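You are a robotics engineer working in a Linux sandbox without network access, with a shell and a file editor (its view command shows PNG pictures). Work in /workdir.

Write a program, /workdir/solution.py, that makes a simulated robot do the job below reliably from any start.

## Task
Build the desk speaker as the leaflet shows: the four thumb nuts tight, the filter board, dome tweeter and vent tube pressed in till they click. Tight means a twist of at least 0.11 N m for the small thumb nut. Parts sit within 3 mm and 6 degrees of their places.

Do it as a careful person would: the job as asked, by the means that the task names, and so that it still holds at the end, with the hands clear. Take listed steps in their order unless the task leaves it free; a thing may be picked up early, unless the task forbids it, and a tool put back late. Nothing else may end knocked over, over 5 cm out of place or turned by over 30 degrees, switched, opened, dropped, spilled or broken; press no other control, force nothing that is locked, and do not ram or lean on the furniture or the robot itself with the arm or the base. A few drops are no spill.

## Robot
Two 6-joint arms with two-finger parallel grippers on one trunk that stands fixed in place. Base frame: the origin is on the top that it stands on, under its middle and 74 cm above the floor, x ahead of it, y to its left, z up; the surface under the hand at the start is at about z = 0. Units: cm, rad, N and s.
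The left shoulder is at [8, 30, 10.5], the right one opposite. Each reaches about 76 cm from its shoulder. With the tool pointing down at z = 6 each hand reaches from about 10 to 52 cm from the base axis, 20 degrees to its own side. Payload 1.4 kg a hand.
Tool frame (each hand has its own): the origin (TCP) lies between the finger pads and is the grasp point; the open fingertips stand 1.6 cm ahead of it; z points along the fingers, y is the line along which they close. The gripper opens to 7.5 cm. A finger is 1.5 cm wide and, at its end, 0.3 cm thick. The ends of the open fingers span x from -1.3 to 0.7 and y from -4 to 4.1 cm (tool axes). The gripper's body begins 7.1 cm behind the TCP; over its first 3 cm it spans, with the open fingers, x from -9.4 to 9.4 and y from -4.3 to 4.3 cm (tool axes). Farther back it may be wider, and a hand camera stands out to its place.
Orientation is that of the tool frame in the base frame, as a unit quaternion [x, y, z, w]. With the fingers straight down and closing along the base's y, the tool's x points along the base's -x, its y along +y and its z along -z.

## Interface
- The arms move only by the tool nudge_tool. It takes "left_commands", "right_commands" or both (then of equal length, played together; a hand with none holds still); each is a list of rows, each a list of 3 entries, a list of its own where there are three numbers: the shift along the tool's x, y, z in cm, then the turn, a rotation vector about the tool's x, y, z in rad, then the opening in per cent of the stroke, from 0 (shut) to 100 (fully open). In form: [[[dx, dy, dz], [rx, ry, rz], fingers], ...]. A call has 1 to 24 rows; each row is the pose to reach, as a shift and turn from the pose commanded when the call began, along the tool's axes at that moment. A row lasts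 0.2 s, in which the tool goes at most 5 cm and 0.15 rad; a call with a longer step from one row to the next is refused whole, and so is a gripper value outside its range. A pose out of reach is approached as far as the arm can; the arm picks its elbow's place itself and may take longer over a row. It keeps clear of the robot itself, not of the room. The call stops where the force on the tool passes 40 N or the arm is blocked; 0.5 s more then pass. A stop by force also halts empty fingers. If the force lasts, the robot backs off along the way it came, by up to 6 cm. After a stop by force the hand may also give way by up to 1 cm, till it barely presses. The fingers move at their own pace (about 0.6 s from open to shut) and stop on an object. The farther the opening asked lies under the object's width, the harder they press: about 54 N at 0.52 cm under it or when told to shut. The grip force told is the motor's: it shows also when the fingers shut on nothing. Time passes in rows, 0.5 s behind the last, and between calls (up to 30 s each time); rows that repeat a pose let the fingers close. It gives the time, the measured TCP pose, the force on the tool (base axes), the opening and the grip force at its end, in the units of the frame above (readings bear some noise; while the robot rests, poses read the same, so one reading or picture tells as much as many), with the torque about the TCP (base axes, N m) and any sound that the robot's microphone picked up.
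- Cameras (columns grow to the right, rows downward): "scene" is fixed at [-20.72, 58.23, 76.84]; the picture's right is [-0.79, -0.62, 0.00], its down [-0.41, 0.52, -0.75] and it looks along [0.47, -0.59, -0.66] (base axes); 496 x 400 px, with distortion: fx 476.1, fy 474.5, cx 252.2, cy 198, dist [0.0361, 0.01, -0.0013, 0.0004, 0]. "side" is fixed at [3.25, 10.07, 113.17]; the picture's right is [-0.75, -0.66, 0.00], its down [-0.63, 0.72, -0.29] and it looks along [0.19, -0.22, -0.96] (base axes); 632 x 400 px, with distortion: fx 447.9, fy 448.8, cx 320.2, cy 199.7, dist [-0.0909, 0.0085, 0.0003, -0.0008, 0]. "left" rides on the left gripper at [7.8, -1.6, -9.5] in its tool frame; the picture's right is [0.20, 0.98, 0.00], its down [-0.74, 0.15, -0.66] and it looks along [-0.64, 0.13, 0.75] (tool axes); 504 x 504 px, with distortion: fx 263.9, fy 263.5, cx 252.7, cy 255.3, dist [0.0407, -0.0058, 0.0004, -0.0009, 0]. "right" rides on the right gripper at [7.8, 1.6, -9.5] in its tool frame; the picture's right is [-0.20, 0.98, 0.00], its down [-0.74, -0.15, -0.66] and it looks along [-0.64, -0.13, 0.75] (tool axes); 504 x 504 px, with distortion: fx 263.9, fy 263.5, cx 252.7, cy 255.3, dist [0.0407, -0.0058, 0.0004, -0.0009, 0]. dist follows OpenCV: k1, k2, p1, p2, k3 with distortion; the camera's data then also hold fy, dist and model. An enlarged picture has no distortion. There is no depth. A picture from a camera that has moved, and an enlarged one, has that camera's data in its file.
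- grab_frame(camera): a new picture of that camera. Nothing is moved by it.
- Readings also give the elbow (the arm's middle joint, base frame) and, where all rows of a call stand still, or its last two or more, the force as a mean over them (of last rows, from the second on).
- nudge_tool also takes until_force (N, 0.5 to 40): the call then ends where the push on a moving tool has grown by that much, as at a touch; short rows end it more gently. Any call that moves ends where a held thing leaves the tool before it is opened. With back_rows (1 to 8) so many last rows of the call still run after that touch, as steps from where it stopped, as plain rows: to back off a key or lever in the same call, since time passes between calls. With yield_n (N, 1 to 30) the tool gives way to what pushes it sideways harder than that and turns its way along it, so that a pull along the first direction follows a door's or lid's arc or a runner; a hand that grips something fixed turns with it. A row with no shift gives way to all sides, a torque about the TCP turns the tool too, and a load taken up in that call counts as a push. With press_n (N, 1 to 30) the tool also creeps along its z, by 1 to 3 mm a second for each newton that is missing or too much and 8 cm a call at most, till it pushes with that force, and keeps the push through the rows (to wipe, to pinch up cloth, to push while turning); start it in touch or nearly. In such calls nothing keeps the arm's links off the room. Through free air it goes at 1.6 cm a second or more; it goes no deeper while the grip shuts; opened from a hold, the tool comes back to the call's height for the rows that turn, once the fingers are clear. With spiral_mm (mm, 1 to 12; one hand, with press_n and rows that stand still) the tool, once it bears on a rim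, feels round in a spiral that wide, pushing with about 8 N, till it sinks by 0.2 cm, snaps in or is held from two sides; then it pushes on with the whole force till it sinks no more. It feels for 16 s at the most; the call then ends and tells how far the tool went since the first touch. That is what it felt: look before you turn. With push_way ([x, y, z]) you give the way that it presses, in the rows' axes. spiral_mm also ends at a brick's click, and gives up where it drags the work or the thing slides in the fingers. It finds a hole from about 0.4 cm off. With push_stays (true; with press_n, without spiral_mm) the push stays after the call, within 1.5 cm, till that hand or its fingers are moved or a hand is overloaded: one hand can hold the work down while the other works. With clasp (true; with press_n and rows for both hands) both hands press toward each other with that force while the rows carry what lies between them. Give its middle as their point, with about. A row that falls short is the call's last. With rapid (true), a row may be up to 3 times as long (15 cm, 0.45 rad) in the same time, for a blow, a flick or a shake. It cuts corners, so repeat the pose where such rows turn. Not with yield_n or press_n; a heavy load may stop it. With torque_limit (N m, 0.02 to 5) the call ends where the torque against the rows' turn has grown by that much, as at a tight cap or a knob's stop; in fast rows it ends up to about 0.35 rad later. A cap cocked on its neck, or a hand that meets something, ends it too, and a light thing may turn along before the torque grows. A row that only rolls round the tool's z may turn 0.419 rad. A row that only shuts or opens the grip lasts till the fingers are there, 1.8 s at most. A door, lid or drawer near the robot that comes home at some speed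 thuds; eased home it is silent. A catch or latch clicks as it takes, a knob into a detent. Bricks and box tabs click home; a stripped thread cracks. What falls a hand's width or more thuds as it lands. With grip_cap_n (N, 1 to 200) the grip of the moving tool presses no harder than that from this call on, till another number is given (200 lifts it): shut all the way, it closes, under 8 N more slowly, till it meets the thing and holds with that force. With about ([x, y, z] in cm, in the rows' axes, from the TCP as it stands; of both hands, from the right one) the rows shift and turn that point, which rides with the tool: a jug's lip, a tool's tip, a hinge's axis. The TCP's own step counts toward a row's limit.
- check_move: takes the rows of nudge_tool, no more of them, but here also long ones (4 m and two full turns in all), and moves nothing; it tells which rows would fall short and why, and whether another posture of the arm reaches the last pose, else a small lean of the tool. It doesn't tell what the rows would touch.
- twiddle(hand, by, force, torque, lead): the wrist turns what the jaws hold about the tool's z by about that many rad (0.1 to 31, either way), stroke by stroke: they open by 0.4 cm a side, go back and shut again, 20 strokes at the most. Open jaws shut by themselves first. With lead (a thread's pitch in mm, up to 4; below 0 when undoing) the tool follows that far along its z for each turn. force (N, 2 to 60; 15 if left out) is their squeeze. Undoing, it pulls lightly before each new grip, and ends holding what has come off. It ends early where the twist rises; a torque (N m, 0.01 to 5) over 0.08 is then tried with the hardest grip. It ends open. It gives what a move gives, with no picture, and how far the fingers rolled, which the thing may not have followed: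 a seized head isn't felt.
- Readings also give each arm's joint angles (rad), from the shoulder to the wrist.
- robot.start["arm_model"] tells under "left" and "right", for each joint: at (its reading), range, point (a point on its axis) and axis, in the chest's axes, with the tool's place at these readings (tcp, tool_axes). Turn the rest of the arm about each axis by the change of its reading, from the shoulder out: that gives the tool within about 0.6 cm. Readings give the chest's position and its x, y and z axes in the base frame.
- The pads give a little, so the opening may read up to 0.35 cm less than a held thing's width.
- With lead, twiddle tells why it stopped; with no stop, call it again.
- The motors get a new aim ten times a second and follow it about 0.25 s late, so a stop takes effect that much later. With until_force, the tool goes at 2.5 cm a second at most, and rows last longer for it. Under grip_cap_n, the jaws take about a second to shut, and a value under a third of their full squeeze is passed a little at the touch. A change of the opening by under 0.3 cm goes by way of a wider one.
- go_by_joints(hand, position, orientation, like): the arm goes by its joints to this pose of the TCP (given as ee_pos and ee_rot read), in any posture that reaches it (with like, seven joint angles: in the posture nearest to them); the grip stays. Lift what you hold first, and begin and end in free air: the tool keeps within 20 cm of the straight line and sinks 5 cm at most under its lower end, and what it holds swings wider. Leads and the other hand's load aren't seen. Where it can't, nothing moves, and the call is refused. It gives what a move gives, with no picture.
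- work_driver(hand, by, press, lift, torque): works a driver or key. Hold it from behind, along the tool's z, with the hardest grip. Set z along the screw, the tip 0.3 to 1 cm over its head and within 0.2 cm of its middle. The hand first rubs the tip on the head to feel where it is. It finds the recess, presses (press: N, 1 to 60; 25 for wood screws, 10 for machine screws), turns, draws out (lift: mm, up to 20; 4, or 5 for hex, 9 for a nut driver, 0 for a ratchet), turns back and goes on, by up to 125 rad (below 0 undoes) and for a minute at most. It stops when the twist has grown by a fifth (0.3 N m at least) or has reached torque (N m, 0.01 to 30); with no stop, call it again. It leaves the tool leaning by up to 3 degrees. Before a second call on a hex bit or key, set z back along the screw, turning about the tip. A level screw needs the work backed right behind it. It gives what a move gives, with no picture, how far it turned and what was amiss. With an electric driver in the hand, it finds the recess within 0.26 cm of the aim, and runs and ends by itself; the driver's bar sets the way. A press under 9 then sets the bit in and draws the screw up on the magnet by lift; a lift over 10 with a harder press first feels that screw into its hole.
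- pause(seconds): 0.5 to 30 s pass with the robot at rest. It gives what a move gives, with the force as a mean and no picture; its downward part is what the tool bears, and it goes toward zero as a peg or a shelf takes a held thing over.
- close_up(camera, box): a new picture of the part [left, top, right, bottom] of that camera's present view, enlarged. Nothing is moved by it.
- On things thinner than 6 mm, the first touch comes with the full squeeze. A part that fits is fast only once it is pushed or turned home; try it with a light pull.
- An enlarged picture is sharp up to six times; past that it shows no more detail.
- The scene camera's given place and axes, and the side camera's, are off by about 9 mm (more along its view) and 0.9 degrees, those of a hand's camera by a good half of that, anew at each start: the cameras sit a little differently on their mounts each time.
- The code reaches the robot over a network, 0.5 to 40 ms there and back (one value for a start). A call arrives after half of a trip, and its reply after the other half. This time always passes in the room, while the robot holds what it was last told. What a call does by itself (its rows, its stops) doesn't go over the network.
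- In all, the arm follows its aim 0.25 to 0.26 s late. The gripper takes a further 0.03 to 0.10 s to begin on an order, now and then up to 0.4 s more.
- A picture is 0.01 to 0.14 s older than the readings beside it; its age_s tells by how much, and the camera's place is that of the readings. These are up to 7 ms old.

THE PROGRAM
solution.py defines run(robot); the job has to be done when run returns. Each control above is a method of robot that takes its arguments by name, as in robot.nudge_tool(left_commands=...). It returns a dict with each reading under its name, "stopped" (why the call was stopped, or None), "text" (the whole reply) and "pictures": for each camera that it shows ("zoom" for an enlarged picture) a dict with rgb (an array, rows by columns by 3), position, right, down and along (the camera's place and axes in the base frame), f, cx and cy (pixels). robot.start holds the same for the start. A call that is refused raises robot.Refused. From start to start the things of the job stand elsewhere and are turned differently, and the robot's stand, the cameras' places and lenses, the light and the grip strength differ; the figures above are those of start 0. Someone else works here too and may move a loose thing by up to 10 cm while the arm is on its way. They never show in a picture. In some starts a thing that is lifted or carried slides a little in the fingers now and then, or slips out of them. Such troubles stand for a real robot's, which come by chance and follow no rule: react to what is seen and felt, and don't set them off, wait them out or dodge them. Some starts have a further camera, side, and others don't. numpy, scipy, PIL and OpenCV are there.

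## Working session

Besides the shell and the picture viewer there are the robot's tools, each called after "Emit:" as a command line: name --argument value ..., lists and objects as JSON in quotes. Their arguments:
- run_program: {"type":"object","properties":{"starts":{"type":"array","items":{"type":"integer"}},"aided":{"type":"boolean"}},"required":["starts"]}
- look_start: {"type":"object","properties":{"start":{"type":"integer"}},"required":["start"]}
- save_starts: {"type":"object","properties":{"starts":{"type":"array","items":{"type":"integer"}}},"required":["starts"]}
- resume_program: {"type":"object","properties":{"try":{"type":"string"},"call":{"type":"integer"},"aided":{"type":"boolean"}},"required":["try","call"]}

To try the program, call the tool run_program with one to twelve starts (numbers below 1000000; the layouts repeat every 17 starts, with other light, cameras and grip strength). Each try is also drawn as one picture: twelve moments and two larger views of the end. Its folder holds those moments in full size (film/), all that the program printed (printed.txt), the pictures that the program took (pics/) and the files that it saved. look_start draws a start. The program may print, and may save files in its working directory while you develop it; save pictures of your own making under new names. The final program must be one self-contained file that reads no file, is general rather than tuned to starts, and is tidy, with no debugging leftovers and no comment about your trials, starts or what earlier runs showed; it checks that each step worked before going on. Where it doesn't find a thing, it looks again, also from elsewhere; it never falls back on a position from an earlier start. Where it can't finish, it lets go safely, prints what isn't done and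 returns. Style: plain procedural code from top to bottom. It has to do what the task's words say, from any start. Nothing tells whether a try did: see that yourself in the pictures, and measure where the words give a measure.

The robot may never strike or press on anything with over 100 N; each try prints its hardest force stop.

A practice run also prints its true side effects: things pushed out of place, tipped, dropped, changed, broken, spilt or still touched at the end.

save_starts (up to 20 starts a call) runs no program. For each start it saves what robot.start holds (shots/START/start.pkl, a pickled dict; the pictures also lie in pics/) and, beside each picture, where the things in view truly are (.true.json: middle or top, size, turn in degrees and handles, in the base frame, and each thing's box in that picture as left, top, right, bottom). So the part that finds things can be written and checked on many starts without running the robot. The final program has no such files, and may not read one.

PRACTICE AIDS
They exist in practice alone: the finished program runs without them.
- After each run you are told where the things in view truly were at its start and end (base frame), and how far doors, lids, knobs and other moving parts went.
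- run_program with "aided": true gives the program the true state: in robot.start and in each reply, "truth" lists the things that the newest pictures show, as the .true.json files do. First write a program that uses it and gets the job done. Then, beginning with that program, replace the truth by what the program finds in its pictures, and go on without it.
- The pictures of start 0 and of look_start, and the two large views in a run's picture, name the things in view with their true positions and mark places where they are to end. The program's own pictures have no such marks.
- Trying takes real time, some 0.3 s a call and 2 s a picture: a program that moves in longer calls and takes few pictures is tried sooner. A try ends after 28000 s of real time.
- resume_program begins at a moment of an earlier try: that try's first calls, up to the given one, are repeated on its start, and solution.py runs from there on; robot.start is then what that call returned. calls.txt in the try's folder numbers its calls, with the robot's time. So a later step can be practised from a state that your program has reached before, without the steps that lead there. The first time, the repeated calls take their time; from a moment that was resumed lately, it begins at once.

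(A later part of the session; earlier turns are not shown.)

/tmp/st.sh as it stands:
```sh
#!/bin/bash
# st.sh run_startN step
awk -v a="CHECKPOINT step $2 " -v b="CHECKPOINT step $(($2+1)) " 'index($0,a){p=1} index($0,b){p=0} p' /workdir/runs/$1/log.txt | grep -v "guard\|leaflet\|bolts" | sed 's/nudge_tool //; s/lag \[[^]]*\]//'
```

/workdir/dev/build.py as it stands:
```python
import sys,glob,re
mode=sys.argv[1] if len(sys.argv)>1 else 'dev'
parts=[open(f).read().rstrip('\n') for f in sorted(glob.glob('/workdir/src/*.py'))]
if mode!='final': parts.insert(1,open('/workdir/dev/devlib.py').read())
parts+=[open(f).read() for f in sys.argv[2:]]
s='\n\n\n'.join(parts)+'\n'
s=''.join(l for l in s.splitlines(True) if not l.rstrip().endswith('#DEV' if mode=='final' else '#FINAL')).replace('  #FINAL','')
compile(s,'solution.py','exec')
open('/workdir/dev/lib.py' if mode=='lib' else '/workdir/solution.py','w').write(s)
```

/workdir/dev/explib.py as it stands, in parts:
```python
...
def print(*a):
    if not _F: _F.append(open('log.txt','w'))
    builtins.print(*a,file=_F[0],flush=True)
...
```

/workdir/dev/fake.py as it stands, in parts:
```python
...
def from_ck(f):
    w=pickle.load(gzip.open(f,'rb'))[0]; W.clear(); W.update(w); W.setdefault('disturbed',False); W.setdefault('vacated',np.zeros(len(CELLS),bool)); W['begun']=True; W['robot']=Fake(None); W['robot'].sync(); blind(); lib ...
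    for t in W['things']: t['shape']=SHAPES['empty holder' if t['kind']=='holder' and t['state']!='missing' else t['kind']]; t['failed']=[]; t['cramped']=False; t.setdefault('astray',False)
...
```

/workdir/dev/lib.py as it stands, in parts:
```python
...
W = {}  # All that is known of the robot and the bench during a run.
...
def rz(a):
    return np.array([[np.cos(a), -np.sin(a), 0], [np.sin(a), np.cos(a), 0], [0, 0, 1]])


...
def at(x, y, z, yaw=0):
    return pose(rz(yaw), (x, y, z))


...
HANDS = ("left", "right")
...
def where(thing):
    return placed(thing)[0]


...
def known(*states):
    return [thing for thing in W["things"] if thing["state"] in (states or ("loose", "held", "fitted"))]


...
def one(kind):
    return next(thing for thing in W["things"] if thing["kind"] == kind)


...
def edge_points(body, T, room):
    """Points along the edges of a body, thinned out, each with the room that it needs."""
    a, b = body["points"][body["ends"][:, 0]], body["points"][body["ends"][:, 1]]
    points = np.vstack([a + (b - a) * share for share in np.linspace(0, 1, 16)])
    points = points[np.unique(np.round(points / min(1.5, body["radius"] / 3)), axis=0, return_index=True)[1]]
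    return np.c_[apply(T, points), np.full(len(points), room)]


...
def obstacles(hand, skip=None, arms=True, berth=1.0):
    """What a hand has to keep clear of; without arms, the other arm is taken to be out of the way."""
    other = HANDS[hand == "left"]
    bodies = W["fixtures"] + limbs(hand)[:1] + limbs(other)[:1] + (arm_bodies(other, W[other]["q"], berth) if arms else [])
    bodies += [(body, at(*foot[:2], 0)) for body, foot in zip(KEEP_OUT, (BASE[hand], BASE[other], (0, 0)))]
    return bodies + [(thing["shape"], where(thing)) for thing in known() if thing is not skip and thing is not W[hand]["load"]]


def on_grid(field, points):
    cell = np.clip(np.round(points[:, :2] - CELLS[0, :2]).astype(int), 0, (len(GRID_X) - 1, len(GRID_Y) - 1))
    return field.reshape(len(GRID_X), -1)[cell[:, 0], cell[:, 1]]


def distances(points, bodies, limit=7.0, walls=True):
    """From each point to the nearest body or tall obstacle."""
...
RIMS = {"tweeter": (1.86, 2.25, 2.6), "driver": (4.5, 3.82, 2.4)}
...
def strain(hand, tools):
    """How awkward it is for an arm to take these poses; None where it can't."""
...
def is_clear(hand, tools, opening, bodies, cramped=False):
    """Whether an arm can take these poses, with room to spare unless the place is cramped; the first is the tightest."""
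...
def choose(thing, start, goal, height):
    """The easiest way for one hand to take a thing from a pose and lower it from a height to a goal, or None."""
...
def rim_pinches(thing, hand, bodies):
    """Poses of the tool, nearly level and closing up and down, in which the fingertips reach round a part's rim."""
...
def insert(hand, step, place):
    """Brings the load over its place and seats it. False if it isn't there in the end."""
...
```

```bash
cd /workdir; cat src/8plan.py; cat src/9hold.py
```

```text
# ---------------------------------------------------------------- choosing a hand and a grip

# Grips on an upright part: x, y and height of the fingertips, turn of the closing line from the part's y, width, opening.
GRIPS = {
    "cabinet": [(-2.1, 6.4 * k, 4.6, 0, 1.2, 3.0) for k in SIDES],
    "board": [(0, 0.105, 1.2, 0, 4.79, 6.0), (0, 1.1, 1.2, np.pi / 2, 2.8, 3.9), (0, -1.6, 1.2, np.pi / 2, 2.78, 3.9)],
    "ring": [(0, 0, 0.7, 0, 5.4, 6.6)],
    "brace": [(0, 0, 4.0, np.pi / 2, 0.9, 2.4)],
    "dowel": [(0, 0, 2.0, 0, 0.78, 2.4)],
    "baffle": [(1.93, 1.63, 0.1, 1.816, 5.75, 6.9), (2.0, -2.08, 0.1, 1.266, 6.15, 7.3), (6.2, -0.45, 0.1, 0, 3.3, 4.4),
               (-4.6, 5.52, 0.1, 0, 3.06, 4.4), (-4.6, -5.52, 0.1, 0, 3.06, 4.4)],
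    "driver": [(0, 0, 3.9, 0, 2.24, 3.4)],
    "nut": [(0, 0, 0.45, 0, 1.77, 3.0)],
    "tube": [(0, 0, 3.85, 0, 4.0, 5.2)],
    "tweeter": [(0, 0, 2.05, 0, 5.2, 6.4)],
}
# Parts with a rim that can be pinched from farther off than any grip reaches: radius and height of the fingertips, opening.
RIMS = {"tweeter": (1.86, 2.25, 2.6), "driver": (4.5, 3.82, 2.4)}
TILTS = np.radians([0, 8, 16, 24, 32, 36, 40, 44, 48, 56, 64, 90, -8, -16, -24, -28, -32, -39])
TURNS = 24


def grip_pose(grip, tilt, turn):
    """The tool's pose in the part's frame; it is tilted about its closing line, the camera's side down."""
    x, y, z, yaw = grip[:4]
    edge = np.clip(0.75 * tilt, -0.3, 0.55)
    z += max((0.68 - edge) * np.sin(tilt), (-0.4 - edge) * np.sin(tilt))
    ahead = min(0.5, grip[4] / 2 - 0.12) - 0.95 * np.cos(tilt) if tilt > 0.9 else 0
    return at(x, y, z, yaw + turn * 2 * np.pi / TURNS) @ pose(ry(-tilt) @ DOWN, (ahead, 0, 0)) @ at(-edge, 0, -1.6)


def grips_of(kind):
    """All ways to hold a part, as (grip, tilt, turn)."""
    turns = range(TURNS) if kind == "driver" or not SYMMETRY[kind] else (0, TURNS // 2)
    return [(grip, tilt, turn) for grip in GRIPS[kind] for tilt in TILTS for turn in turns]


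def rough_readings(hand, T):
    return joint_angles(hand, T) - W["x"][W[hand]["states"][OFFSET]]


def strain(hand, tools):
    """How awkward it is for an arm to take these poses; None where it can't."""
    total = 0
    for T in tools:
        q = rough_readings(hand, T)
        if joint_room(q) < 0.035:
            return None
        rooms = np.minimum(q - LOW, HIGH - q)
        total += np.sum(0.03 / rooms) + 0.15 * abs(q[5]) + 0.3 * abs(q[4] - np.pi / 2)
    return total / len(tools)


def backed(thing, T):
    """The tool drawn back from a grip until the fingertips are well above the thing."""
    rise = apply(where(thing), thing["shape"]["points"])[:, 2].max() + 1.5 - apply(T, (0, 0, 1.6))[2]
    return at(0, 0, 0.5 * rise) @ T @ at(0, 0, 0.5 * rise / T[2, 2])


def is_allowed(hand, T):
    """Whether the robot's own guard against meeting itself lets the tool get to a pose."""
    arm = np.linspace(BASE[hand][:2], T[:2, 3], 20)
    if np.linalg.norm(arm[-1] - arm[0]) > 16 and np.linalg.norm(arm, axis=1).min() > 11:
        return True
    row = untwist(inv(W[hand]["aimed"]) @ as_read(hand, T)).tolist()
    text = call("check_move", **{hand + "_commands": [[row[:3], row[3:], 40]]})["text"]
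    note("guard", hand, T[:3, 3], T[:3, 2], text[-150:])  #DEV
    return not ("robot's body" in text and "no clear posture" in text)


def is_clear(hand, tools, opening, bodies, cramped=False):
    """Whether an arm can take these poses, with room to spare unless the place is cramped; the first is the tightest."""
    qs, points = [rough_readings(hand, T) for T in tools], hand_points(hand, opening)
    if cramped:
        points[:, 3] = np.where(points[:, 2] > -7, 0.5 * points[:, 3], -0.2)
    return (clearance(hand, qs, points, bodies, tools, radius=4.3 if cramped else 5.0).min() > 0
            and all(joint_room(q) > 0.2 or joint_room(readings_for(hand, T)) > 0.02 for q, T in zip(qs, tools)) and is_allowed(hand, tools[0]))


def hidden(hand, tool, body, T, bodies):
    """The share of a body that a hand's camera can't see from a pose of the tool."""
    back = inv(tool @ camera_mount(hand))
    points = apply(back, edge_points(body, T, 0)[:, :3])
    return np.mean(cast([(other, back @ B) for other, B in bodies], points / points[:, 2:])[0] < points[:, 2] - 0.5)


def distaste(thing, hand, grip, turn):
    """What speaks against a grip from the ones that have failed on this thing."""
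    return sum(0.4 + (way[0] == grip) * max(0, np.cos((way[2] - turn) * 2 * np.pi / TURNS)) ** 4 for who, way in thing["failed"] if who == hand)


def choose(thing, start, goal, height):
    """The easiest way for one hand to take a thing from a pose and lower it from a height to a goal, or None."""
    kind, offers, checked, best = thing["kind"], [], {}, None
    there = dict(thing, on=None, T=start @ inv(twist(W["x"][thing["slot"]])))
    step = TURNS // SYMMETRY[kind] if SYMMETRY[kind] else 1
    for hand in HANDS:
        ends = {}
        for way in grips_of(kind):
            G = grip_pose(*way)
            if (start @ G)[2, 2] < -0.3:
                ends[way, 0] = [start @ G, backed(there, start @ G)]
            if (goal @ G)[2, 2] < -0.3:
                ends[way, 1] = [goal @ G, at(0, 0, height) @ goal @ G]
        costs = {key: strain(hand, tools) for key, tools in ends.items()}
        for ((grip, tilt, turn), end), cost in costs.items():
            for other in range(turn % step, TURNS, step) if end == 0 and cost is not None else ():
                keys = ((grip, tilt, turn), 0), ((grip, tilt, other), 1)
                if costs.get(keys[1]) is not None:
                    total = cost + costs[keys[1]] + 1.5 * abs(tilt) + 0.4 * GRIPS[kind].index(grip) + 0.2 * (hand != W["working"])
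                    offers.append((total + distaste(thing, hand, grip, turn), hand, [(key, ends[key]) for key in keys]))
    around_it = {hand: obstacles(hand, thing, arms=False) for hand in HANDS}
    for total, hand, legs in sorted(offers, key=lambda offer: offer[0]):
        if best and total >= best["cost"]:
            break
        for key, (low, high) in legs:
            (grip, _, _), end = key
            opening = min(grip[5], grip[4] + 0.85) if thing["cramped"] else grip[5]
            if (hand, key) not in checked:
                tools = [low @ twist(untwist(inv(low) @ high) * share) for share in (0, 0.25, 0.6, 1)]
                clear = is_clear(hand, tools, opening - 0.4 * end, around_it[hand] + [(thing["shape"], start)] * (1 - end), thing["cramped"])
                checked[hand, key] = np.inf if not clear else 0 if end else 3 * hidden(hand, high, thing["shape"], start, around_it[hand])
            total += checked[hand, key]
            if total == np.inf:
                break
        if total < (best["cost"] if best else np.inf):
            G = grip_pose(*legs[0][0][0])
            best = dict(hand=hand, grip=G, width=grip[4], opening=opening, goal=legs[1][1][0] @ inv(G), cost=total, way=legs[0][0][0])
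    return best


def free_spots(thing):
    """Bare places on the mat with room for a thing, the handiest first."""
    radius = min(7.5, np.linalg.norm(thing["shape"]["points"][:, :2], axis=1).max())
    cells = CELLS[(W["space"] > radius + 1) & np.all(CELLS[:, :2] % 3 == 0, 1)]
    room = distances(cells + (0, 0, 0.5), obstacles("left", thing, arms=False), radius + 5) - radius
    reach = np.array([np.linalg.norm(cells[:, :2] - BASE[hand][:2], axis=1) for hand in HANDS])
    own, far = (np.argmin([np.linalg.norm(where(t)[:3, 3] - BASE[hand]) for hand in HANDS]) for t in (thing, one("cabinet")))
    stretch = 3 * np.abs(reach.min(0) - 28) if thing["kind"] == "cabinet" else np.maximum(np.abs(reach[[own, far]] - 32), 6).sum(0)
    cost = stretch - 2 * room + 2 * np.maximum(18 - cells[:, 0], 0) + 2 * np.maximum(24 - reach.min(0), 0)
    return cells[room > 2][np.argsort(cost[room > 2])]


def has_room(thing, T, bodies, room=1.2):
    points = edge_points(thing["shape"], T, 0)
    return distances(points, bodies).min() > room and on_grid(W["space"], points).min() > 0


def is_lying(thing):
    return where(thing)[2, 2] < 0.5


def stops_for(thing, room):
    """Poses in which a thing can rest on the mat for a while, the handiest first."""
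    yaws = np.arange(0, 2 * np.pi, np.pi / 6) if SYMMETRY[thing["kind"]] in (1, 2) or is_lying(thing) else [0]
    bodies, rest = obstacles("left", thing, arms=False), LYING[thing["kind"]] if is_lying(thing) else np.eye(4)
    return (T for T in (at(x, y, 0, yaw) @ rest for x, y, _ in free_spots(thing)[:100] for yaw in yaws) if has_room(thing, T, bodies, room))


def is_handy(thing, way):
    """Whether a way to a thing's place is worth trying; the driver only goes onto its studs from nearly straight above."""
    return way and len(thing["failed"]) < 2 and (thing["kind"] != "driver" or abs(way["way"][1]) < 0.35)


def plan(thing, goal, height):
    """The next move toward a goal: straight there, or to a free spot from which the goal is easier to reach."""
    start, afresh = where(thing), dict(thing, failed=[])
    direct = choose(thing, start, goal, height)
    if not is_handy(thing, direct) and choose(thing, start, start, 3):
        for stop in islice(stops_for(thing, 1.2), 100 if direct else 300):
            way = choose(thing, start, stop, 3)
            onward = way and choose(afresh, stop, goal, height)
            if is_handy(afresh, onward) if direct else onward:
                return dict(way, final=False)
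    return direct and dict(direct, final=True)


def rim_pinches(thing, hand, bodies):
    """Poses of the tool, nearly level and closing up and down, in which the fingertips reach round a part's rim."""
    start, (radius, z, opening) = where(thing), RIMS[thing["kind"]]
    bearing = np.arctan2(*(start[:2, 3] - BASE[hand][:2])[::-1])
    for pitch, skew, side in product(np.radians([19, 22, 25, 28]), (0, -0.12, 0.12), SIDES):
        T = at(*start[:2, 3], 0, bearing + skew) @ pose(ry(pitch - np.pi / 2) @ rz(side * np.pi / 2) @ DOWN, (-radius, 0, z)) @ at(0, 0, -1.6)
        tools = [T, T @ at(0, 0, -4)]
        if strain(hand, tools) and is_clear(hand, tools, opening, bodies + [(thing["shape"], start)]):
            yield T


def plan_drag(thing):
    """Hand, pinch and shift with which a part that no grip reaches can be drawn to where one does, or None."""
    start, opening = where(thing), RIMS[thing["kind"]][2]
    for hand in sorted(HANDS, key=lambda hand: np.linalg.norm(start[:3, 3] - BASE[hand])):
        bodies = obstacles(hand, thing, arms=False)
        for T, length, heading in product(islice(rim_pinches(thing, hand, bodies), 4), (16, 12, 8), (0, 0.3, -0.3, 0.6, -0.6)):
            pull = -length * rz(np.arctan2(T[1, 2], T[0, 2]) + heading)[:, 0]
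            moves = [at(*pull * share) for share in (1, 0.8, 0.55, 0.3)]
            tools = [moves[0] @ T @ at(0, 0, -4)] + [move @ T for move in moves]
            if (all(distances(edge_points(thing["shape"], move @ start, 0), bodies).min() > 1 for move in moves)
                    and on_grid(W["space"], np.array([(move @ start)[:3, 3] for move in moves[:2]])).min() > 1.5
                    and strain(hand, tools) and is_clear(hand, tools, opening, bodies) and choose(thing, moves[0] @ start, moves[0] @ start, 3)):
                return hand, inv(start) @ T, moves[0]
    return None
# ---------------------------------------------------------------- taking, carrying and putting down

def look(hand, thing, margin=1.0, shifts=(0,)):
    """Fits a thing in an enlarged picture. From low down, few of the black driver's edges show."""
    least = 0.3 if thing["kind"] == "driver" and where(W[hand])[2, 2] > -0.7 else 0.4
    return sight(snap(hand, around(thing, margin)), thing, least, shifts)


def find_again(hand, thing):
    """Looks round for a thing that isn't where it was: first from here, then from elsewhere."""
    if thing["state"] != "missing":
        lose(thing)
    observe(snap(hand))
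    return survey(lambda: thing["state"] != "missing")


def settle(hand, T, point, near, tries=3):
    """Lands the tool at a pose, and again while a point that rides with it is farther off than that. Returns how far off it is."""
    for _ in range(tries):
        free = land(hand, T)
        error = apply(T, point) - apply(where(W[hand]), point)
        note("settle", error, np.degrees(untwist(inv(where(W[hand])) @ T)[3:]))  #DEV
        if not free or np.linalg.norm(error * (1, 1, 0.7)) < near:
            break
    return np.linalg.norm(error)


def take(thing, way):
    """Picks a thing up in the planned way. False if it has moved or the grip failed."""
    hand, arm = way["hand"], W[way["hand"]]
    use(hand)
    arm["opening"], expected = way["opening"], where(thing)
    if not travel(hand, readings_for(hand, backed(thing, where(thing) @ way["grip"]))):
        thing["failed"].append((hand, way["way"]))
        return False
    seen = look(hand, thing, 2.0, (0.15, 0.8))
    if seen is None:
        observe(snap(hand), LANDMARKS)
    if seen is False or thing["state"] == "missing" or seen is None and (thing["kind"] in LANDMARKS or doubt(arm, thing) > 0.4):
        thing["failed"].append((hand, way["way"]))
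        find_again(hand, thing)
        return False
    change = untwist(inv(expected) @ where(thing))
    if np.linalg.norm(change[:3]) > 2 or np.linalg.norm(change[3:]) > 0.15:
        return False
    if np.linalg.norm(change[:3]) > 0.5:
        shift(hand, backed(thing, where(thing) @ way["grip"]))
    there = land(hand, at(0, 0, 0.4) @ where(thing) @ way["grip"])
    if way["width"] < 2 or thing["kind"] == "baffle":
        look(hand, thing, margin=0.5)
    there = there and settle(hand, where(thing) @ way["grip"], (0, 0, 1.2), 0.1) < 0.6
    if not there or not -0.45 < set_fingers(hand, 0)[hand + "_finger_gap"] - way["width"] < (0.5 if thing["kind"] == "baffle" else 0.2):
        set_fingers(hand, way["opening"])
        shift(hand, backed(thing, where(thing) @ way["grip"]))
        loosen(thing, resting(where(thing), 0.5, 0.1, 0.1, 0.01))
        thing["failed"].append((hand, way["way"]))
        if not seen:
            find_again(hand, thing)
        return False
    thing["origin"] = where(thing)
    hold(hand, thing, way)
    rise(hand, 4, 1.0)
    sag = (arm["aimed"] - chain(hand, arm["q"])[-1])[2, 3]
    if sag > 0.9 and not has_slipped(hand):
        take_up_sag(hand)
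        rise(hand, sag, 1.0)
    return check_load(hand)


def hold(hand, thing, way):
    """Notes that the fingers have closed on a thing, which centres it between them and squares it to them."""
    arm = W[hand]
    off = untwist(relative(arm, thing)[0] @ way["grip"]) * (1, 0, 1, 0, 1, 0)
    A = adjoint(way["grip"])
    put(thing, arm, twist(off) @ inv(way["grip"]), A @ np.diag(np.square([0.08, 0.03, 0.08, 0.015, 0.03, 0.02])) @ A.T + 1e-6 * np.eye(6))
    thing.update(state="held", way=way, slid=False)
    thing.pop("share", None)
    arm["load"] = thing


def scattered_fit(view, body, others, T, cov, best):
    """Betters a fit by beginning it anew from many poses, at first all round the expected one and then ever nearer the best."""
    for spread, count in ((1.0, 12), (0.5, 7), (0.25, 4)):
        middle = T if spread == 1 else best[1]
        for x in spread * W["rng"].standard_normal((count, 6)) @ np.linalg.cholesky(cov).T:
            fitted, information, share = refine(view, body, middle @ twist(x), T, cov, others)
            change = untwist(inv(T) @ fitted)
            if share > best[0] + 0.02 and change @ np.linalg.solve(cov, change) < 16 and agreement(view, body, fitted, others)[2] > 0.5:
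                best = share, fitted, information, 1
    return best


def check_load(hand, view=None):
    """Sees how the load sits in the fingers, where it may have slid. False if it is gone."""
    arm, thing = W[hand], W[hand]["load"]
    if has_slipped(hand):
        note("dropped", thing["kind"])  #DEV
        arm["load"] = None
        put(thing, None, where(thing), [1] * 6)
        lose(thing)
        return False
    view, A = view or snap(hand, around(thing, 0.8)), adjoint(inv(relative(arm, thing)[0]) @ at(0, 0, 1.2))
    creep, slide = (A @ np.diag(np.square([x, 0.01, x, 0.004, turn, 0.004])) @ A.T for x, turn in ((0.025, 0.008), (0.35, 0.12)))
    loosen(thing, creep)
    others, (T, _, cov) = scene_of(view, thing), relative(view["camera"], thing)
    fit = best_fit(view, thing, others, T, cov, 0.4, 30)
    if fit[0] < 0.85 * thing.get("share", 1):
        other = best_fit(view, thing, others, T, cov + slide, 0.5, 16)
        if other[0] < 0.78 and (thing["slid"] or other[0] > fit[0] + 0.12 or fit[0] < 0.7 * min(0.7, thing.get("share", 1))):
            other = scattered_fit(view, thing["shape"], others, T, cov + slide, other)
        if other[0] > max(0.38, fit[0] + (0.06 if thing["slid"] else 0.12)):
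            note("SLID", thing["kind"], untwist(inv(T) @ other[1]), f"share {other[0]:.2f}")  #DEV
            loosen(thing, slide)
            fit, thing["slid"] = other, True
    if fit[0] > 0.27:
        accept(view, thing, fit, others)
    if not thing["slid"]:
        thing.setdefault("share", max(0.5, fit[0]))
    return True


def tool_for(hand, T):
    """The tool's pose that brings its load to a pose."""
    return T @ inv(relative(W[hand], W[hand]["load"])[0])


def let_go(hand, height):
    """Opens the fingers and lifts the hand off its load."""
    thing = W[hand]["load"]
    set_fingers(hand, thing["way"]["opening"] - 0.4)
    put(thing, None, where(thing), [0.1] * 3 + [0.01] * 3)
    thing["state"], W[hand]["load"] = "loose", None
    rise(hand, height)
    take_up_sag(hand)


def set_down(hand, goal):
    """Stands the load on the bench."""
    thing = W[hand]["load"]
    if not travel(hand, readings_for(hand, tool_for(hand, at(0, 0, 3) @ goal))) or not check_load(hand):
        return False
    land(hand, tool_for(hand, at(0, 0, 0.6) @ goal))
    shift(hand, tool_for(hand, at(0, 0, -0.4) @ goal), 0.25)
    shift(hand, where(W[hand]))
    let_go(hand, 4)
    T = upright(where(thing) @ inv(goal), 0) @ goal
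    put(thing, None, T, resting(T, 0.25, 0.05, *((0.3, 0.03) if goal[2, 3] > 0.3 else ())))
    return True


def put_away(hand):
    """Stands a load that couldn't be fitted on a free spot, or else where it came from, so that it can be taken another way."""
    thing, bodies = W[hand]["load"], obstacles(hand, arms=False)
    if not check_load(hand):
        return True
    thing["failed"].append((hand, thing["way"]["way"]))
    stops = (at(x, y, 0, yaw) for x, y, _ in free_spots(thing)[:150] for yaw in np.arange(0, 2 * np.pi, np.pi / 4))
    for stop in stops:
        tools = [tool_for(hand, at(0, 0, z) @ stop) for z in (0, 3)]
        if strain(hand, tools) and is_clear(hand, tools, thing["way"]["opening"], bodies) and has_room(thing, stop, bodies):
            if set_down(hand, stop) or not W[hand]["load"] or not check_load(hand):
                return True
            break
    return set_down(hand, thing["origin"]) or not W[hand]["load"] or not check_load(hand)


def drag(thing):
    """Draws a part that is too far off nearer by its rim. False if there is no way to."""
    way = thing["kind"] in RIMS and plan_drag(thing)
    note("DRAG", thing["kind"], way and (way[0], way[2][:3, 3]))  #DEV
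    if not way:
        return False
    (hand, pinch, move), opening = way, RIMS[thing["kind"]][2]
    use(hand)
    W[hand]["opening"], expected = opening, where(thing)
    if not travel(hand, readings_for(hand, expected @ pinch @ at(0, 0, -4))):
        return False
    for back in (4, 1.6):
        land(hand, where(thing) @ pinch @ at(0, 0, -back))
        if look(hand, thing, 2.0, (0.15, 0.8)) is False or np.linalg.norm(where(thing)[:3, 3] - expected[:3, 3]) > 2.5:
            return find_again(hand, thing)
    settle(hand, where(thing) @ pinch @ at(0, 0, -1.2), (0, 0, 1.6), 0.1)
    shift(hand, where(thing) @ pinch, 0.25)
    if set_fingers(hand, 0, grip_cap_n=15)[hand + "_finger_gap"] > 0.15:
        start = where(W[hand])
        shift(hand, move @ start, 0.7)
        T = at(*(where(W[hand]) - start)[:2, 3], 0) @ where(thing)
        put(thing, None, T, resting(T, 0.8, 0.2))
    set_fingers(hand, opening, grip_cap_n=200)
    shift(hand, where(W[hand]) @ at(0, 0, -4), 0.6)
    return look(hand, thing, 3.0, (0.15, 2)) or find_again(hand, thing)


def bring_near(cabinet):
    """Carries the cabinet to where a hand can work in it from above, if it stands too far off for that."""
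    for _ in range(6):
        if not survey(lambda: cabinet["state"] != "missing") or min(np.linalg.norm((where(cabinet)[:3, 3] - BASE[hand])[:2]) for hand in HANDS) < 39:
            return
        way = next((way for way in (choose(cabinet, where(cabinet), stop, 4) for stop in islice(stops_for(cabinet, 2.5), 40)) if way), None)
        note("BRING", way and (way["hand"], round(np.degrees(way["way"][1])), way["goal"][:3, 3]))  #DEV
        if way is None:
            return
        if take(cabinet, way) and set_down(way["hand"], way["goal"]):
            W["vacated"] |= distances(CELLS + (0, 0, 0.5), [(cabinet["shape"], cabinet["origin"])], 3.0, False) < 2
            loosen(cabinet, resting(where(cabinet), 1.3, 0.05, 0, 0))
            study(way["hand"], [cabinet], [])
            overlook()
        elif W[way["hand"]]["load"]:
            put_away(way["hand"])
```

```bash
cd /workdir; /tmp/st.sh 020_start155 8 | cut -c1-200 | head -80; cat dev/fake.py | head -80
```

```text
[348] CHECKPOINT step 8 call 348 cpu 95 wall 956
[349] fit scene pic111 baffle fitted share 0.71 col 1.00 blur 0.2 d [-0.01  0.02  0.02] [-0.   0.  -0.2]
[349] fit scene pic111 holder loose share 0.70 col 0.96 blur 0.0 d [0.01 0.   0.  ] [-0. -0. -0.]
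[349] fit scene pic111 driver loose share 0.67 col 0.69 blur 1.2 d [0.01 0.   0.  ] [-0.  0.  0.]
[350] fit side pic112 baffle fitted share 0.69 col 0.96 blur 0.2 d [ 0.02 -0.02 -0.03] [0. 0. 0.]
[350] fit side pic112 holder loose share 0.71 col 0.98 blur 0.1 d [0.01 0.01 0.  ] [ 0. -0.  0.]
[350] fit side pic112 driver loose share 0.58 col 0.61 blur 1.1 d [ 0. -0.  0.] [ 0. -0. -0.]
[350] PLAN driver None 
[350] DRAG driver ('right', array([ -7.3 , -14.24,  -0.  ]))
[350] travel left [-0.7  -0.17  1.48  1.2   1.56 -0.  ] 35
[351] left t=570.6 rows 21  at [29.11 49.04 25.9 ]  F [0.7, 0.1, 1.1] gap 4.05 0.1 
[351] travel right [ 0.41  1.01  1.26 -0.34  1.49  1.57] 62
[352] right t=575.0 rows 19  at [67.07  2.2   6.24]  F [1.3, 0.8, 2.1] gap 2.36 0.0 
[352] sag [-0.39  0.61 -0.17 -0.01 -0.01 -0.01]
[353] right t=577.3 rows 9  at [66.46  3.1   5.04]  F [0.5, 1.2, -0.7] gap 2.36 0.1 
[354] fit right pic113 driver loose share 0.49 col 0.68 blur 8.1 d [0.62 0.23 0.49] [ 0.3 -0.  -0.4]
[355] right t=580.8 rows 11  at [68.87  3.95  4.88]  F [3.2, 1.7, -0.3] gap 2.36 0.1 
[356] fit right pic114 driver loose share 0.54 col 0.71 blur 6.1 d [ 0.03 -0.06 -0.02] [-0.1  0.1 -0. ]
[357] right t=583.3 rows 9  at [69.15  4.45  5.02]  F [-1.1, -0.2, -1.1] gap 2.36 0.1 
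[357] settle [ 0.01 -0.24 -0.28] [0.23 0.02 0.08]
[358] right t=585.7 rows 9  at [68.98  4.3   4.36]  F [0.2, 0.1, -0.3] gap 2.36 0.1 
[358] settle [ 0.18 -0.09  0.4 ] [-0.38 -0.1   0.01]
[359] right t=588.0 rows 9  at [69.11  4.35  5.07]  F [-2.0, -0.7, 0.0] gap 2.36 0.0 
[359] settle [ 0.05 -0.15 -0.33] [ 0.35 -0.18  0.05]
[360] right t=589.7 rows 6  at [70.1   4.77  4.61]  F [-6.3, -3.5, 1.0] gap 2.36 0.0 
[361] right t=592.2 rows 2 {'grip_cap_n': 15} at [70.48  4.94  5.8 ]  F [1.9, 0.7, 0.8] gap 0.43 19.1 
[362] right t=597.3 rows 23  at [63.06 -8.79  5.46]  F [0.8, 1.1, -1.1] gap 0.5 15.9 
[363] right t=598.5 rows 2 {'grip_cap_n': 200} at [62.86 -8.95  5.02]  F [0.4, -0.5, -1.4] gap 2.45 0.1 
[364] right t=600.4 rows 7  at [ 59.72 -10.73   5.85]  F [1.8, 1.4, -1.3] gap 2.45 0.1 
[365] fit right pic115 driver loose share 0.34 col 0.78 blur 13.6 d [ 0.75  1.22 -0.23] [-0.2  0.3  0. ]
[365] fit right pic115 driver loose share 0.34 col 0.78 blur 34.4 d [ 0.81  1.23 -0.25] [-0.2  0.3 -0.1]
[365] lost driver [68.02 -6.12  0.02]
[366] try right driver [67.82 -5.04] score -1.36 share 0.50 part 0.99 px 11611 match 0.77
[366] FOUND driver [67.68 -5.13  0.  ] yaw 0 
[366] PLAN driver ('right', 0, 56, 2, True, 2.1) 
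[366] travel right [ 0.33  0.8   1.11  0.28  1.42 -0.08] 42
[367] right t=606.3 rows 17  at [64.49 -7.38  9.48]  F [-0.1, 0.1, 0.6] gap 3.4 0.1 
[368] fit right pic117 driver loose share 0.37 col 0.63 blur 8.9 d [ 0.15 -0.23  0.1 ] [-0.1  0.   0.1]
[368] fit right pic117 driver loose share 0.00 col 0.00 blur 17.6 d [0. 0. 0.] [0. 0. 0.]
[369] fit right pic118 driver loose share 0.35 col 0.64 blur 8.2 d [ 0.17 -0.24  0.1 ] [-0.1  0.   0.1]
[369] fit right pic118 driver loose share 0.21 col 0.66 blur 74.5 d [ 2.84  1.04 -0.35] [-0.2  0.5 -0.5]
[369] lost driver [67.68 -5.13  0.  ]
[370] try right driver [69.5  -5.04] score -1.78 share 0.20 part 0.96 px 11652 match 0.66
[370] tile side 1619.2492328537655 [67.  -7.   0.5]
[371] fit side pic120 holder loose share 0.93 col 0.99 blur 0.3 d [-0.07 -0.01 -0.11] [-0.   0.1  0. ]
[371] fit side pic120 tweeter loose share 0.65 col 0.92 blur 2.9 d [-0.02 -0.   -0.01] [-0.  0.  0.]
[371] fit side pic120 tube loose share 0.75 col 0.98 blur 2.1 d [-0.01  0.01 -0.02] [-0.  0. -0.]
[371] fit side pic120 nut loose share 0.70 col 0.95 blur 0.8 d [ 0.01  0.   -0.01] [ 0. -0.  0.]
[371] fit side pic120 nut loose share 0.64 col 0.94 blur 0.8 d [-0.01  0.   -0.01] [ 0.  0. -0.]
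[371] fit side pic120 nut loose share 0.62 col 0.96 blur 0.7 d [-0.   -0.   -0.02] [-0. -0.  0.]
[371] try side driver [67.82 -5.43] score -0.63 share 0.73 part 1.00 px 5015 match 0.93
[371] FOUND driver [67.53 -5.67 -0.  ] yaw -0 
[371] PLAN driver ('right', 0, 56, 3, True, 3.37) 
[371] travel right [ 0.26  0.87  0.98  0.4   1.15 -0.29] 18
[372] right t=612.6 rows 7  at [64.55 -8.    9.38]  F [-8.3, -1.7, -1.0] gap 3.4 0.0 
[373] fit right pic121 driver loose share 0.31 col 0.62 blur 10.4 d [0.27 0.48 0.12] [-0.1  0.1  0. ]
[373] fit right pic121 driver loose share 0.19 col 0.66 blur 18.3 d [ 1.33  1.32 -0.08] [-0.5  0.5 -0.1]
[374] fit right pic122 driver loose share 0.29 col 0.63 blur 9.7 d [0.24 0.46 0.13] [-0.1  0.1  0. ]
[374] fit right pic122 driver loose share 0.19 col 0.64 blur 74.0 d [ 2.64  2.43 -0.33] [-0.3  0.4 -0.1]
[374] lost driver [67.53 -5.67  0.  ]
[375] tile side 1420.6617889901015 [ 67.  -10.    0.5]
[376] fit side pic124 holder loose share 0.95 col 0.99 blur 0.2 d [-0.03 -0.01 -0.04] [ 0. -0. -0.]
[376] fit side pic124 tweeter loose share 0.59 col 0.92 blur 2.9 d [-0.01 -0.   -0.01] [-0.  0.  0.]
[376] fit side pic124 tube loose share 0.82 col 0.98 blur 2.1 d [-0.01 -0.   -0.02] [-0.  0. -0.]
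[376] fit side pic124 nut loose share 0.71 col 0.93 blur 0.8 d [-0.01  0.   -0.01] [-0.  0. -0.]
[376] fit side pic124 nut loose share 0.52 col 0.56 blur 0.8 d [-0.  0. -0.] [ 0.  0. -0.]
[376] fit side pic124 nut loose share 0.70 col 0.96 blur 0.7 d [-0.   -0.   -0.02] [-0. -0. -0.]
[376] try side driver [67.82 -5.43] score -0.65 share 0.73 part 1.00 px 4993 match 0.93
[376] FOUND driver [67.53 -5.67  0.  ] yaw -0 
[376] PLAN driver ('right', 0, 56, 1, True, 4.35) 
[376] travel right [0.4  0.78 1.14 0.26 1.7  0.11] 23
[377] right t=619.3 rows 9  at [63.97 -6.88  9.75]  F [5.3, 1.9, 1.3] gap 3.4 0.1 
[377] sag [-0.55  0.07 -0.31 -0.   -0.01 -0.  ]
[378] fit right pic125 driver loose share 0.45 col 0.58 blur 7.1 d [0.25 0.3  0.19] [-0.1  0.   0.1]
[379] right t=623.0 rows 13  at [66.63 -5.81  5.07]  F [-8.6, -3.4, -0.1] gap 3.4 0.0 
[380] right t=625.3 rows 9  at [66.64 -5.74  5.59]  F [0.9, 0.4, -0.1] gap 3.4 0.0 
[380] settle [ 0.04  0.01 -0.22] [-0.    0.37 -0.08]
[381] right t=627.6 rows 9  at [66.77 -5.7   5.23]  F [1.7, 1.3, -0.1] gap 3.4 0.1 
[381] settle [-0.09 -0.03  0.15] [-0.04 -0.1   0.1 ]
[382] right t=630.0 rows 9  at [66.61 -5.78  5.3 ]  F [-0.3, -0.6, -0.4] gap 3.4 0.1 
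# A kinematic stand-in for smoke tests: no physics, sightings always succeed without changing anything.
import sys,pickle,gzip,time; sys.path.insert(0,'/workdir/dev')
import lib; from lib import *
lib.DEV['file']=sys.stdout; lib.DEV['save']=False; lib.DEV['max_pics']=lib.DEV['max_calls']=10**6
class Fake:
    class Refused(Exception): pass
    def __init__(s,start): s.start=start; s.t=0; s.C={}; s.gap={}; s.rows=0
    def sync(s):
        for h in HANDS: s.C[h]=chain(h,W[h]['q'])[-1]; s.gap[h]=W[h]['gap']; W[h]['aimed']=s.C[h].copy()
    def reply(s,text=''):
        r=dict(heard='snap' if 'snap' in text else None,time=s.t,text='time\n'+text,stopped=None,pictures={})
        for h in HANDS:
            r.update({h+'_ee_pos':s.C[h][:3,3],h+'_joint angles':np.insert(joint_angles(h,s.C[h]),2,0),h+'_finger_gap':s.gap[h],h+'_grasp_force':0,h+'_ft_force':[0,0,0],h+'_moment':[0,0,.3]})
        return r
    def pause(s,seconds):
        if not s.C:
            for h in HANDS: s.C[h]=chain(h,np.delete(np.array(s.start[h+'_joint angles'],float),2))[-1]; s.gap[h]=7.5
        return s.reply()
    def nudge_tool(s,left_commands=None,right_commands=None,**o):
        h='left' if left_commands else 'right'; rows=left_commands or right_commands; assert len(rows)<=24
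        prev=np.eye(4); k=3 if o.get('rapid') else 1
        for r in rows:
            T=twist(np.r_[r[0],r[1]]); d=untwist(inv(prev)@T); prev=T; assert 0<=r[2]<=100
            assert np.linalg.norm(d[:3])<=5*k and np.linalg.norm(d[3:])<=.15*k,d
            q=joint_angles(h,s.C[h]@T)
            if joint_room(q)<-0.01: print('!!! beyond limits',h,q)
        s.C[h]=s.C[h]@T; s.t+=.2*len(rows)+.5; s.gap[h]=r[2]*.075 or s.width
        return s.reply('heard: snap' if 'until_force' in o else '')
    def check_move(s,**k): return dict(text='every row is in reach')
    width=1.7
def blind():
    lib.snap=lambda *a:dict(); lib.sight=lambda *a,**k:True; lib.observe=lambda *a:None
    lib.check_load=lambda *a:True
    _take=lib.take
    def take(thing,way): W['robot'].width=way['width']-.1; return _take(thing,way)
    lib.take=take
def from_ck(f):
    w=pickle.load(gzip.open(f,'rb'))[0]; W.clear(); W.update(w); W.setdefault('disturbed',False); W.setdefault('vacated',np.zeros(len(CELLS),bool)); W['begun']=True; W['robot']=Fake(None); W['robot'].sync(); blind(); lib.DEV["file"]=open("/dev/null","w"); map_bench()
    for t in W['things']: t['shape']=SHAPES['empty holder' if t['kind']=='holder' and t['state']!='missing' else t['kind']]; t['failed']=[]; t['cramped']=False; t.setdefault('astray',False)
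def why(hand,q,points=None,bodies=None):
    points=riding_points(hand) if points is None else points; bodies=bodies or obstacles(hand)
    fr=true_chain(hand,q)[0]; rid=np.c_[apply(fr[-1],points[:,:3]),points[:,3]]; balls=arm_points(fr); out=[]
    for nm,p,l in(('tool',rid,3),('arm',balls,7)):
        d=distances(p,[],l)-p[:,3]; out.append((d.min(),nm,'tall',p[d.argmin(),:3].round(0)))
        d=p[:,2]-p[:,3]; out.append((d.min(),nm,'floor',p[d.argmin(),:3].round(0)))
        T0=W['to tall']; W['to tall']=T0*0+99
        for k,b in enumerate(bodies):
            d=distances(p,[b],l)-p[:,3]; out.append((d.min(),nm,next((n for n,s in SHAPES.items() if len(s['points'])==len(b[0]['points'])),k),p[d.argmin(),:3].round(0)))
        W['to tall']=T0
    return [(round(float(o[0]),1),)+o[1:] for o in sorted(out,key=lambda o:o[0])[:2]]
class Stop(BaseException): pass
def stop_at_no_route():
    _route=lib.route
    def route(hand,goal,m):
        p=_route(hand,goal,m)
        if p is None and m<.5:
            q=W[hand]['q']; print('NO ROUTE',hand,W[hand]['load'] and W[hand]['load']['kind'],where(W[hand])[:3,3].round(0),q,'->',where(dict(hand=hand,q=goal))[:3,3].round(0),goal); print('  start',why(hand,q)); print('  goal',why(hand,goal))
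            pickle.dump(({a:b for a,b in W.items() if a!='robot'},hand,goal),open(f'/tmp/noroute{lib.START}.pkl','wb')); raise Stop
        return p
    lib.route=route
```

```bash
cd /workdir; cat > /tmp/t14.py <<'E'
import sys; sys.path.insert(0,'/workdir/dev')
from fake import *
import fake
for a in sys.argv[1:]:
  for remap in (0,1):
    run,k0=a.split(':')
    mb=fake.map_bench
    if not remap: fake.map_bench=lambda:None
    from_ck(f'/workdir/runs/{run}/ck{k0}.pkl'); W['time']=0
    fake.map_bench=mb
    th=one('driver'); print(a,remap,th['state'],where(th)[:3,3].round(1),[ (t['kind'],where(t)[:2,3].round(0)) for t in known('loose')])
    start, opening = where(th), RIMS['driver'][2]
    for hand in HANDS:
        bodies = obstacles(hand, th, arms=False)
        ps=list(islice(rim_pinches(th,hand,bodies),8)); print(' ',hand,len(ps))
        from collections import Counter; c=Counter()
        for T, length, heading in product(ps[:4], (16, 12, 8), (0, 0.3, -0.3, 0.6, -0.6)):
            pull = -length * rz(np.arctan2(T[1, 2], T[0, 2]) + heading)[:, 0]
            moves = [at(*pull * share) for share in (1, 0.8, 0.55, 0.3)]
            tools = [moves[0] @ T @ at(0, 0, -4)] + [move @ T for move in moves]
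            if not all(distances(edge_points(th["shape"], move @ start, 0), bodies).min() > 1 for move in moves): c['bodies']+=1; continue
            if not on_grid(W["space"], np.array([(move @ start)[:3, 3] for move in moves[:2]])).min() > 1.5: c['space']+=1; continue
            if not strain(hand,tools): c['strain']+=1; continue
            if not is_clear(hand, tools, opening, bodies): c['clear']+=1; continue
            if not choose(th, moves[0] @ start, moves[0] @ start, 3): c['choose']+=1; continue
            c['ok']+=1
        print('   ',dict(c))
E
python3 dev/build.py lib; timeout 500 python3 /tmp/t14.py 020_start155:8 020_start172:8 019_start138:8
```

```text
020_start155:8 0 loose [75.2  7.6  0. ] [('cabinet', array([30., 27.])), ('holder', array([30.,  0.])), ('driver', array([75.,  8.])), ('tweeter', array([ 81., -26.])), ('tube', array([49., -2.])), ('nut', array([ 34., -15.])), ('nut', array([ 44., -17.])), ('nut', array([24., 11.])), ('nut', array([14.,  3.]))]
  left 8
    {'clear': 30, 'space': 30}
  right 8
    {'clear': 38, 'space': 20, 'choose': 2}
020_start155:8 1 loose [75.2  7.6  0. ] [('cabinet', array([30., 27.])), ('holder', array([30.,  0.])), ('driver', array([75.,  8.])), ('tweeter', array([ 81., -26.])), ('tube', array([49., -2.])), ('nut', array([ 34., -15.])), ('nut', array([ 44., -17.])), ('nut', array([24., 11.])), ('nut', array([14.,  3.]))]
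  left 8
    {'clear': 30, 'space': 30}
  right 8
    {'clear': 38, 'space': 20, 'choose': 2}
020_start172:8 0 loose [75.3  7.6  0.1] [('cabinet', array([31., 27.])), ('holder', array([29.,  0.])), ('driver', array([75.,  8.])), ('tweeter', array([ 81., -26.])), ('tube', array([49., -2.])), ('nut', array([ 34., -15.])), ('nut', array([ 44., -17.])), ('nut', array([24., 11.])), ('nut', array([14.,  3.]))]
  left 8
    {'clear': 59, 'ok': 1}
  right 8
    {'clear': 52, 'space': 6, 'choose': 2}
020_start172:8 1 loose [75.3  7.6  0.1] [('cabinet', array([31., 27.])), ('holder', array([29.,  0.])), ('driver', array([75.,  8.])), ('tweeter', array([ 81., -26.])), ('tube', array([49., -2.])), ('nut', array([ 34., -15.])), ('nut', array([ 44., -17.])), ('nut', array([24., 11.])), ('nut', array([14.,  3.]))]
  left 8
    {'clear': 47, 'space': 12, 'ok': 1}
  right 8
    {'clear': 52, 'space': 6, 'choose': 2}
019_start138:8 0 loose [75.7  8.2  0. ] [('cabinet', array([30., 27.])), ('holder', array([30.,  0.])), ('driver', array([76.,  8.])), ('tweeter', array([ 82., -26.])), ('tube', array([49., -2.])), ('nut', array([24., 11.])), ('nut', array([ 44., -16.])), ('nut', array([ 34., -15.])), ('nut', array([14.,  3.]))]
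  left 8
    {'clear': 58, 'ok': 2}
  right 8
    {'clear': 52, 'space': 4, 'choose': 3, 'ok': 1}
019_start138:8 1 loose [75.7  8.2  0. ] [('cabinet', array([30., 27.])), ('holder', array([30.,  0.])), ('driver', array([76.,  8.])), ('tweeter', array([ 82., -26.])), ('tube', array([49., -2.])), ('nut', array([24., 11.])), ('nut', array([ 44., -16.])), ('nut', array([ 34., -15.])), ('nut', array([14.,  3.]))]
  left 8
    {'clear': 58, 'ok': 2}
  right 8
    {'clear': 52, 'space': 4, 'choose': 3, 'ok': 1}
```

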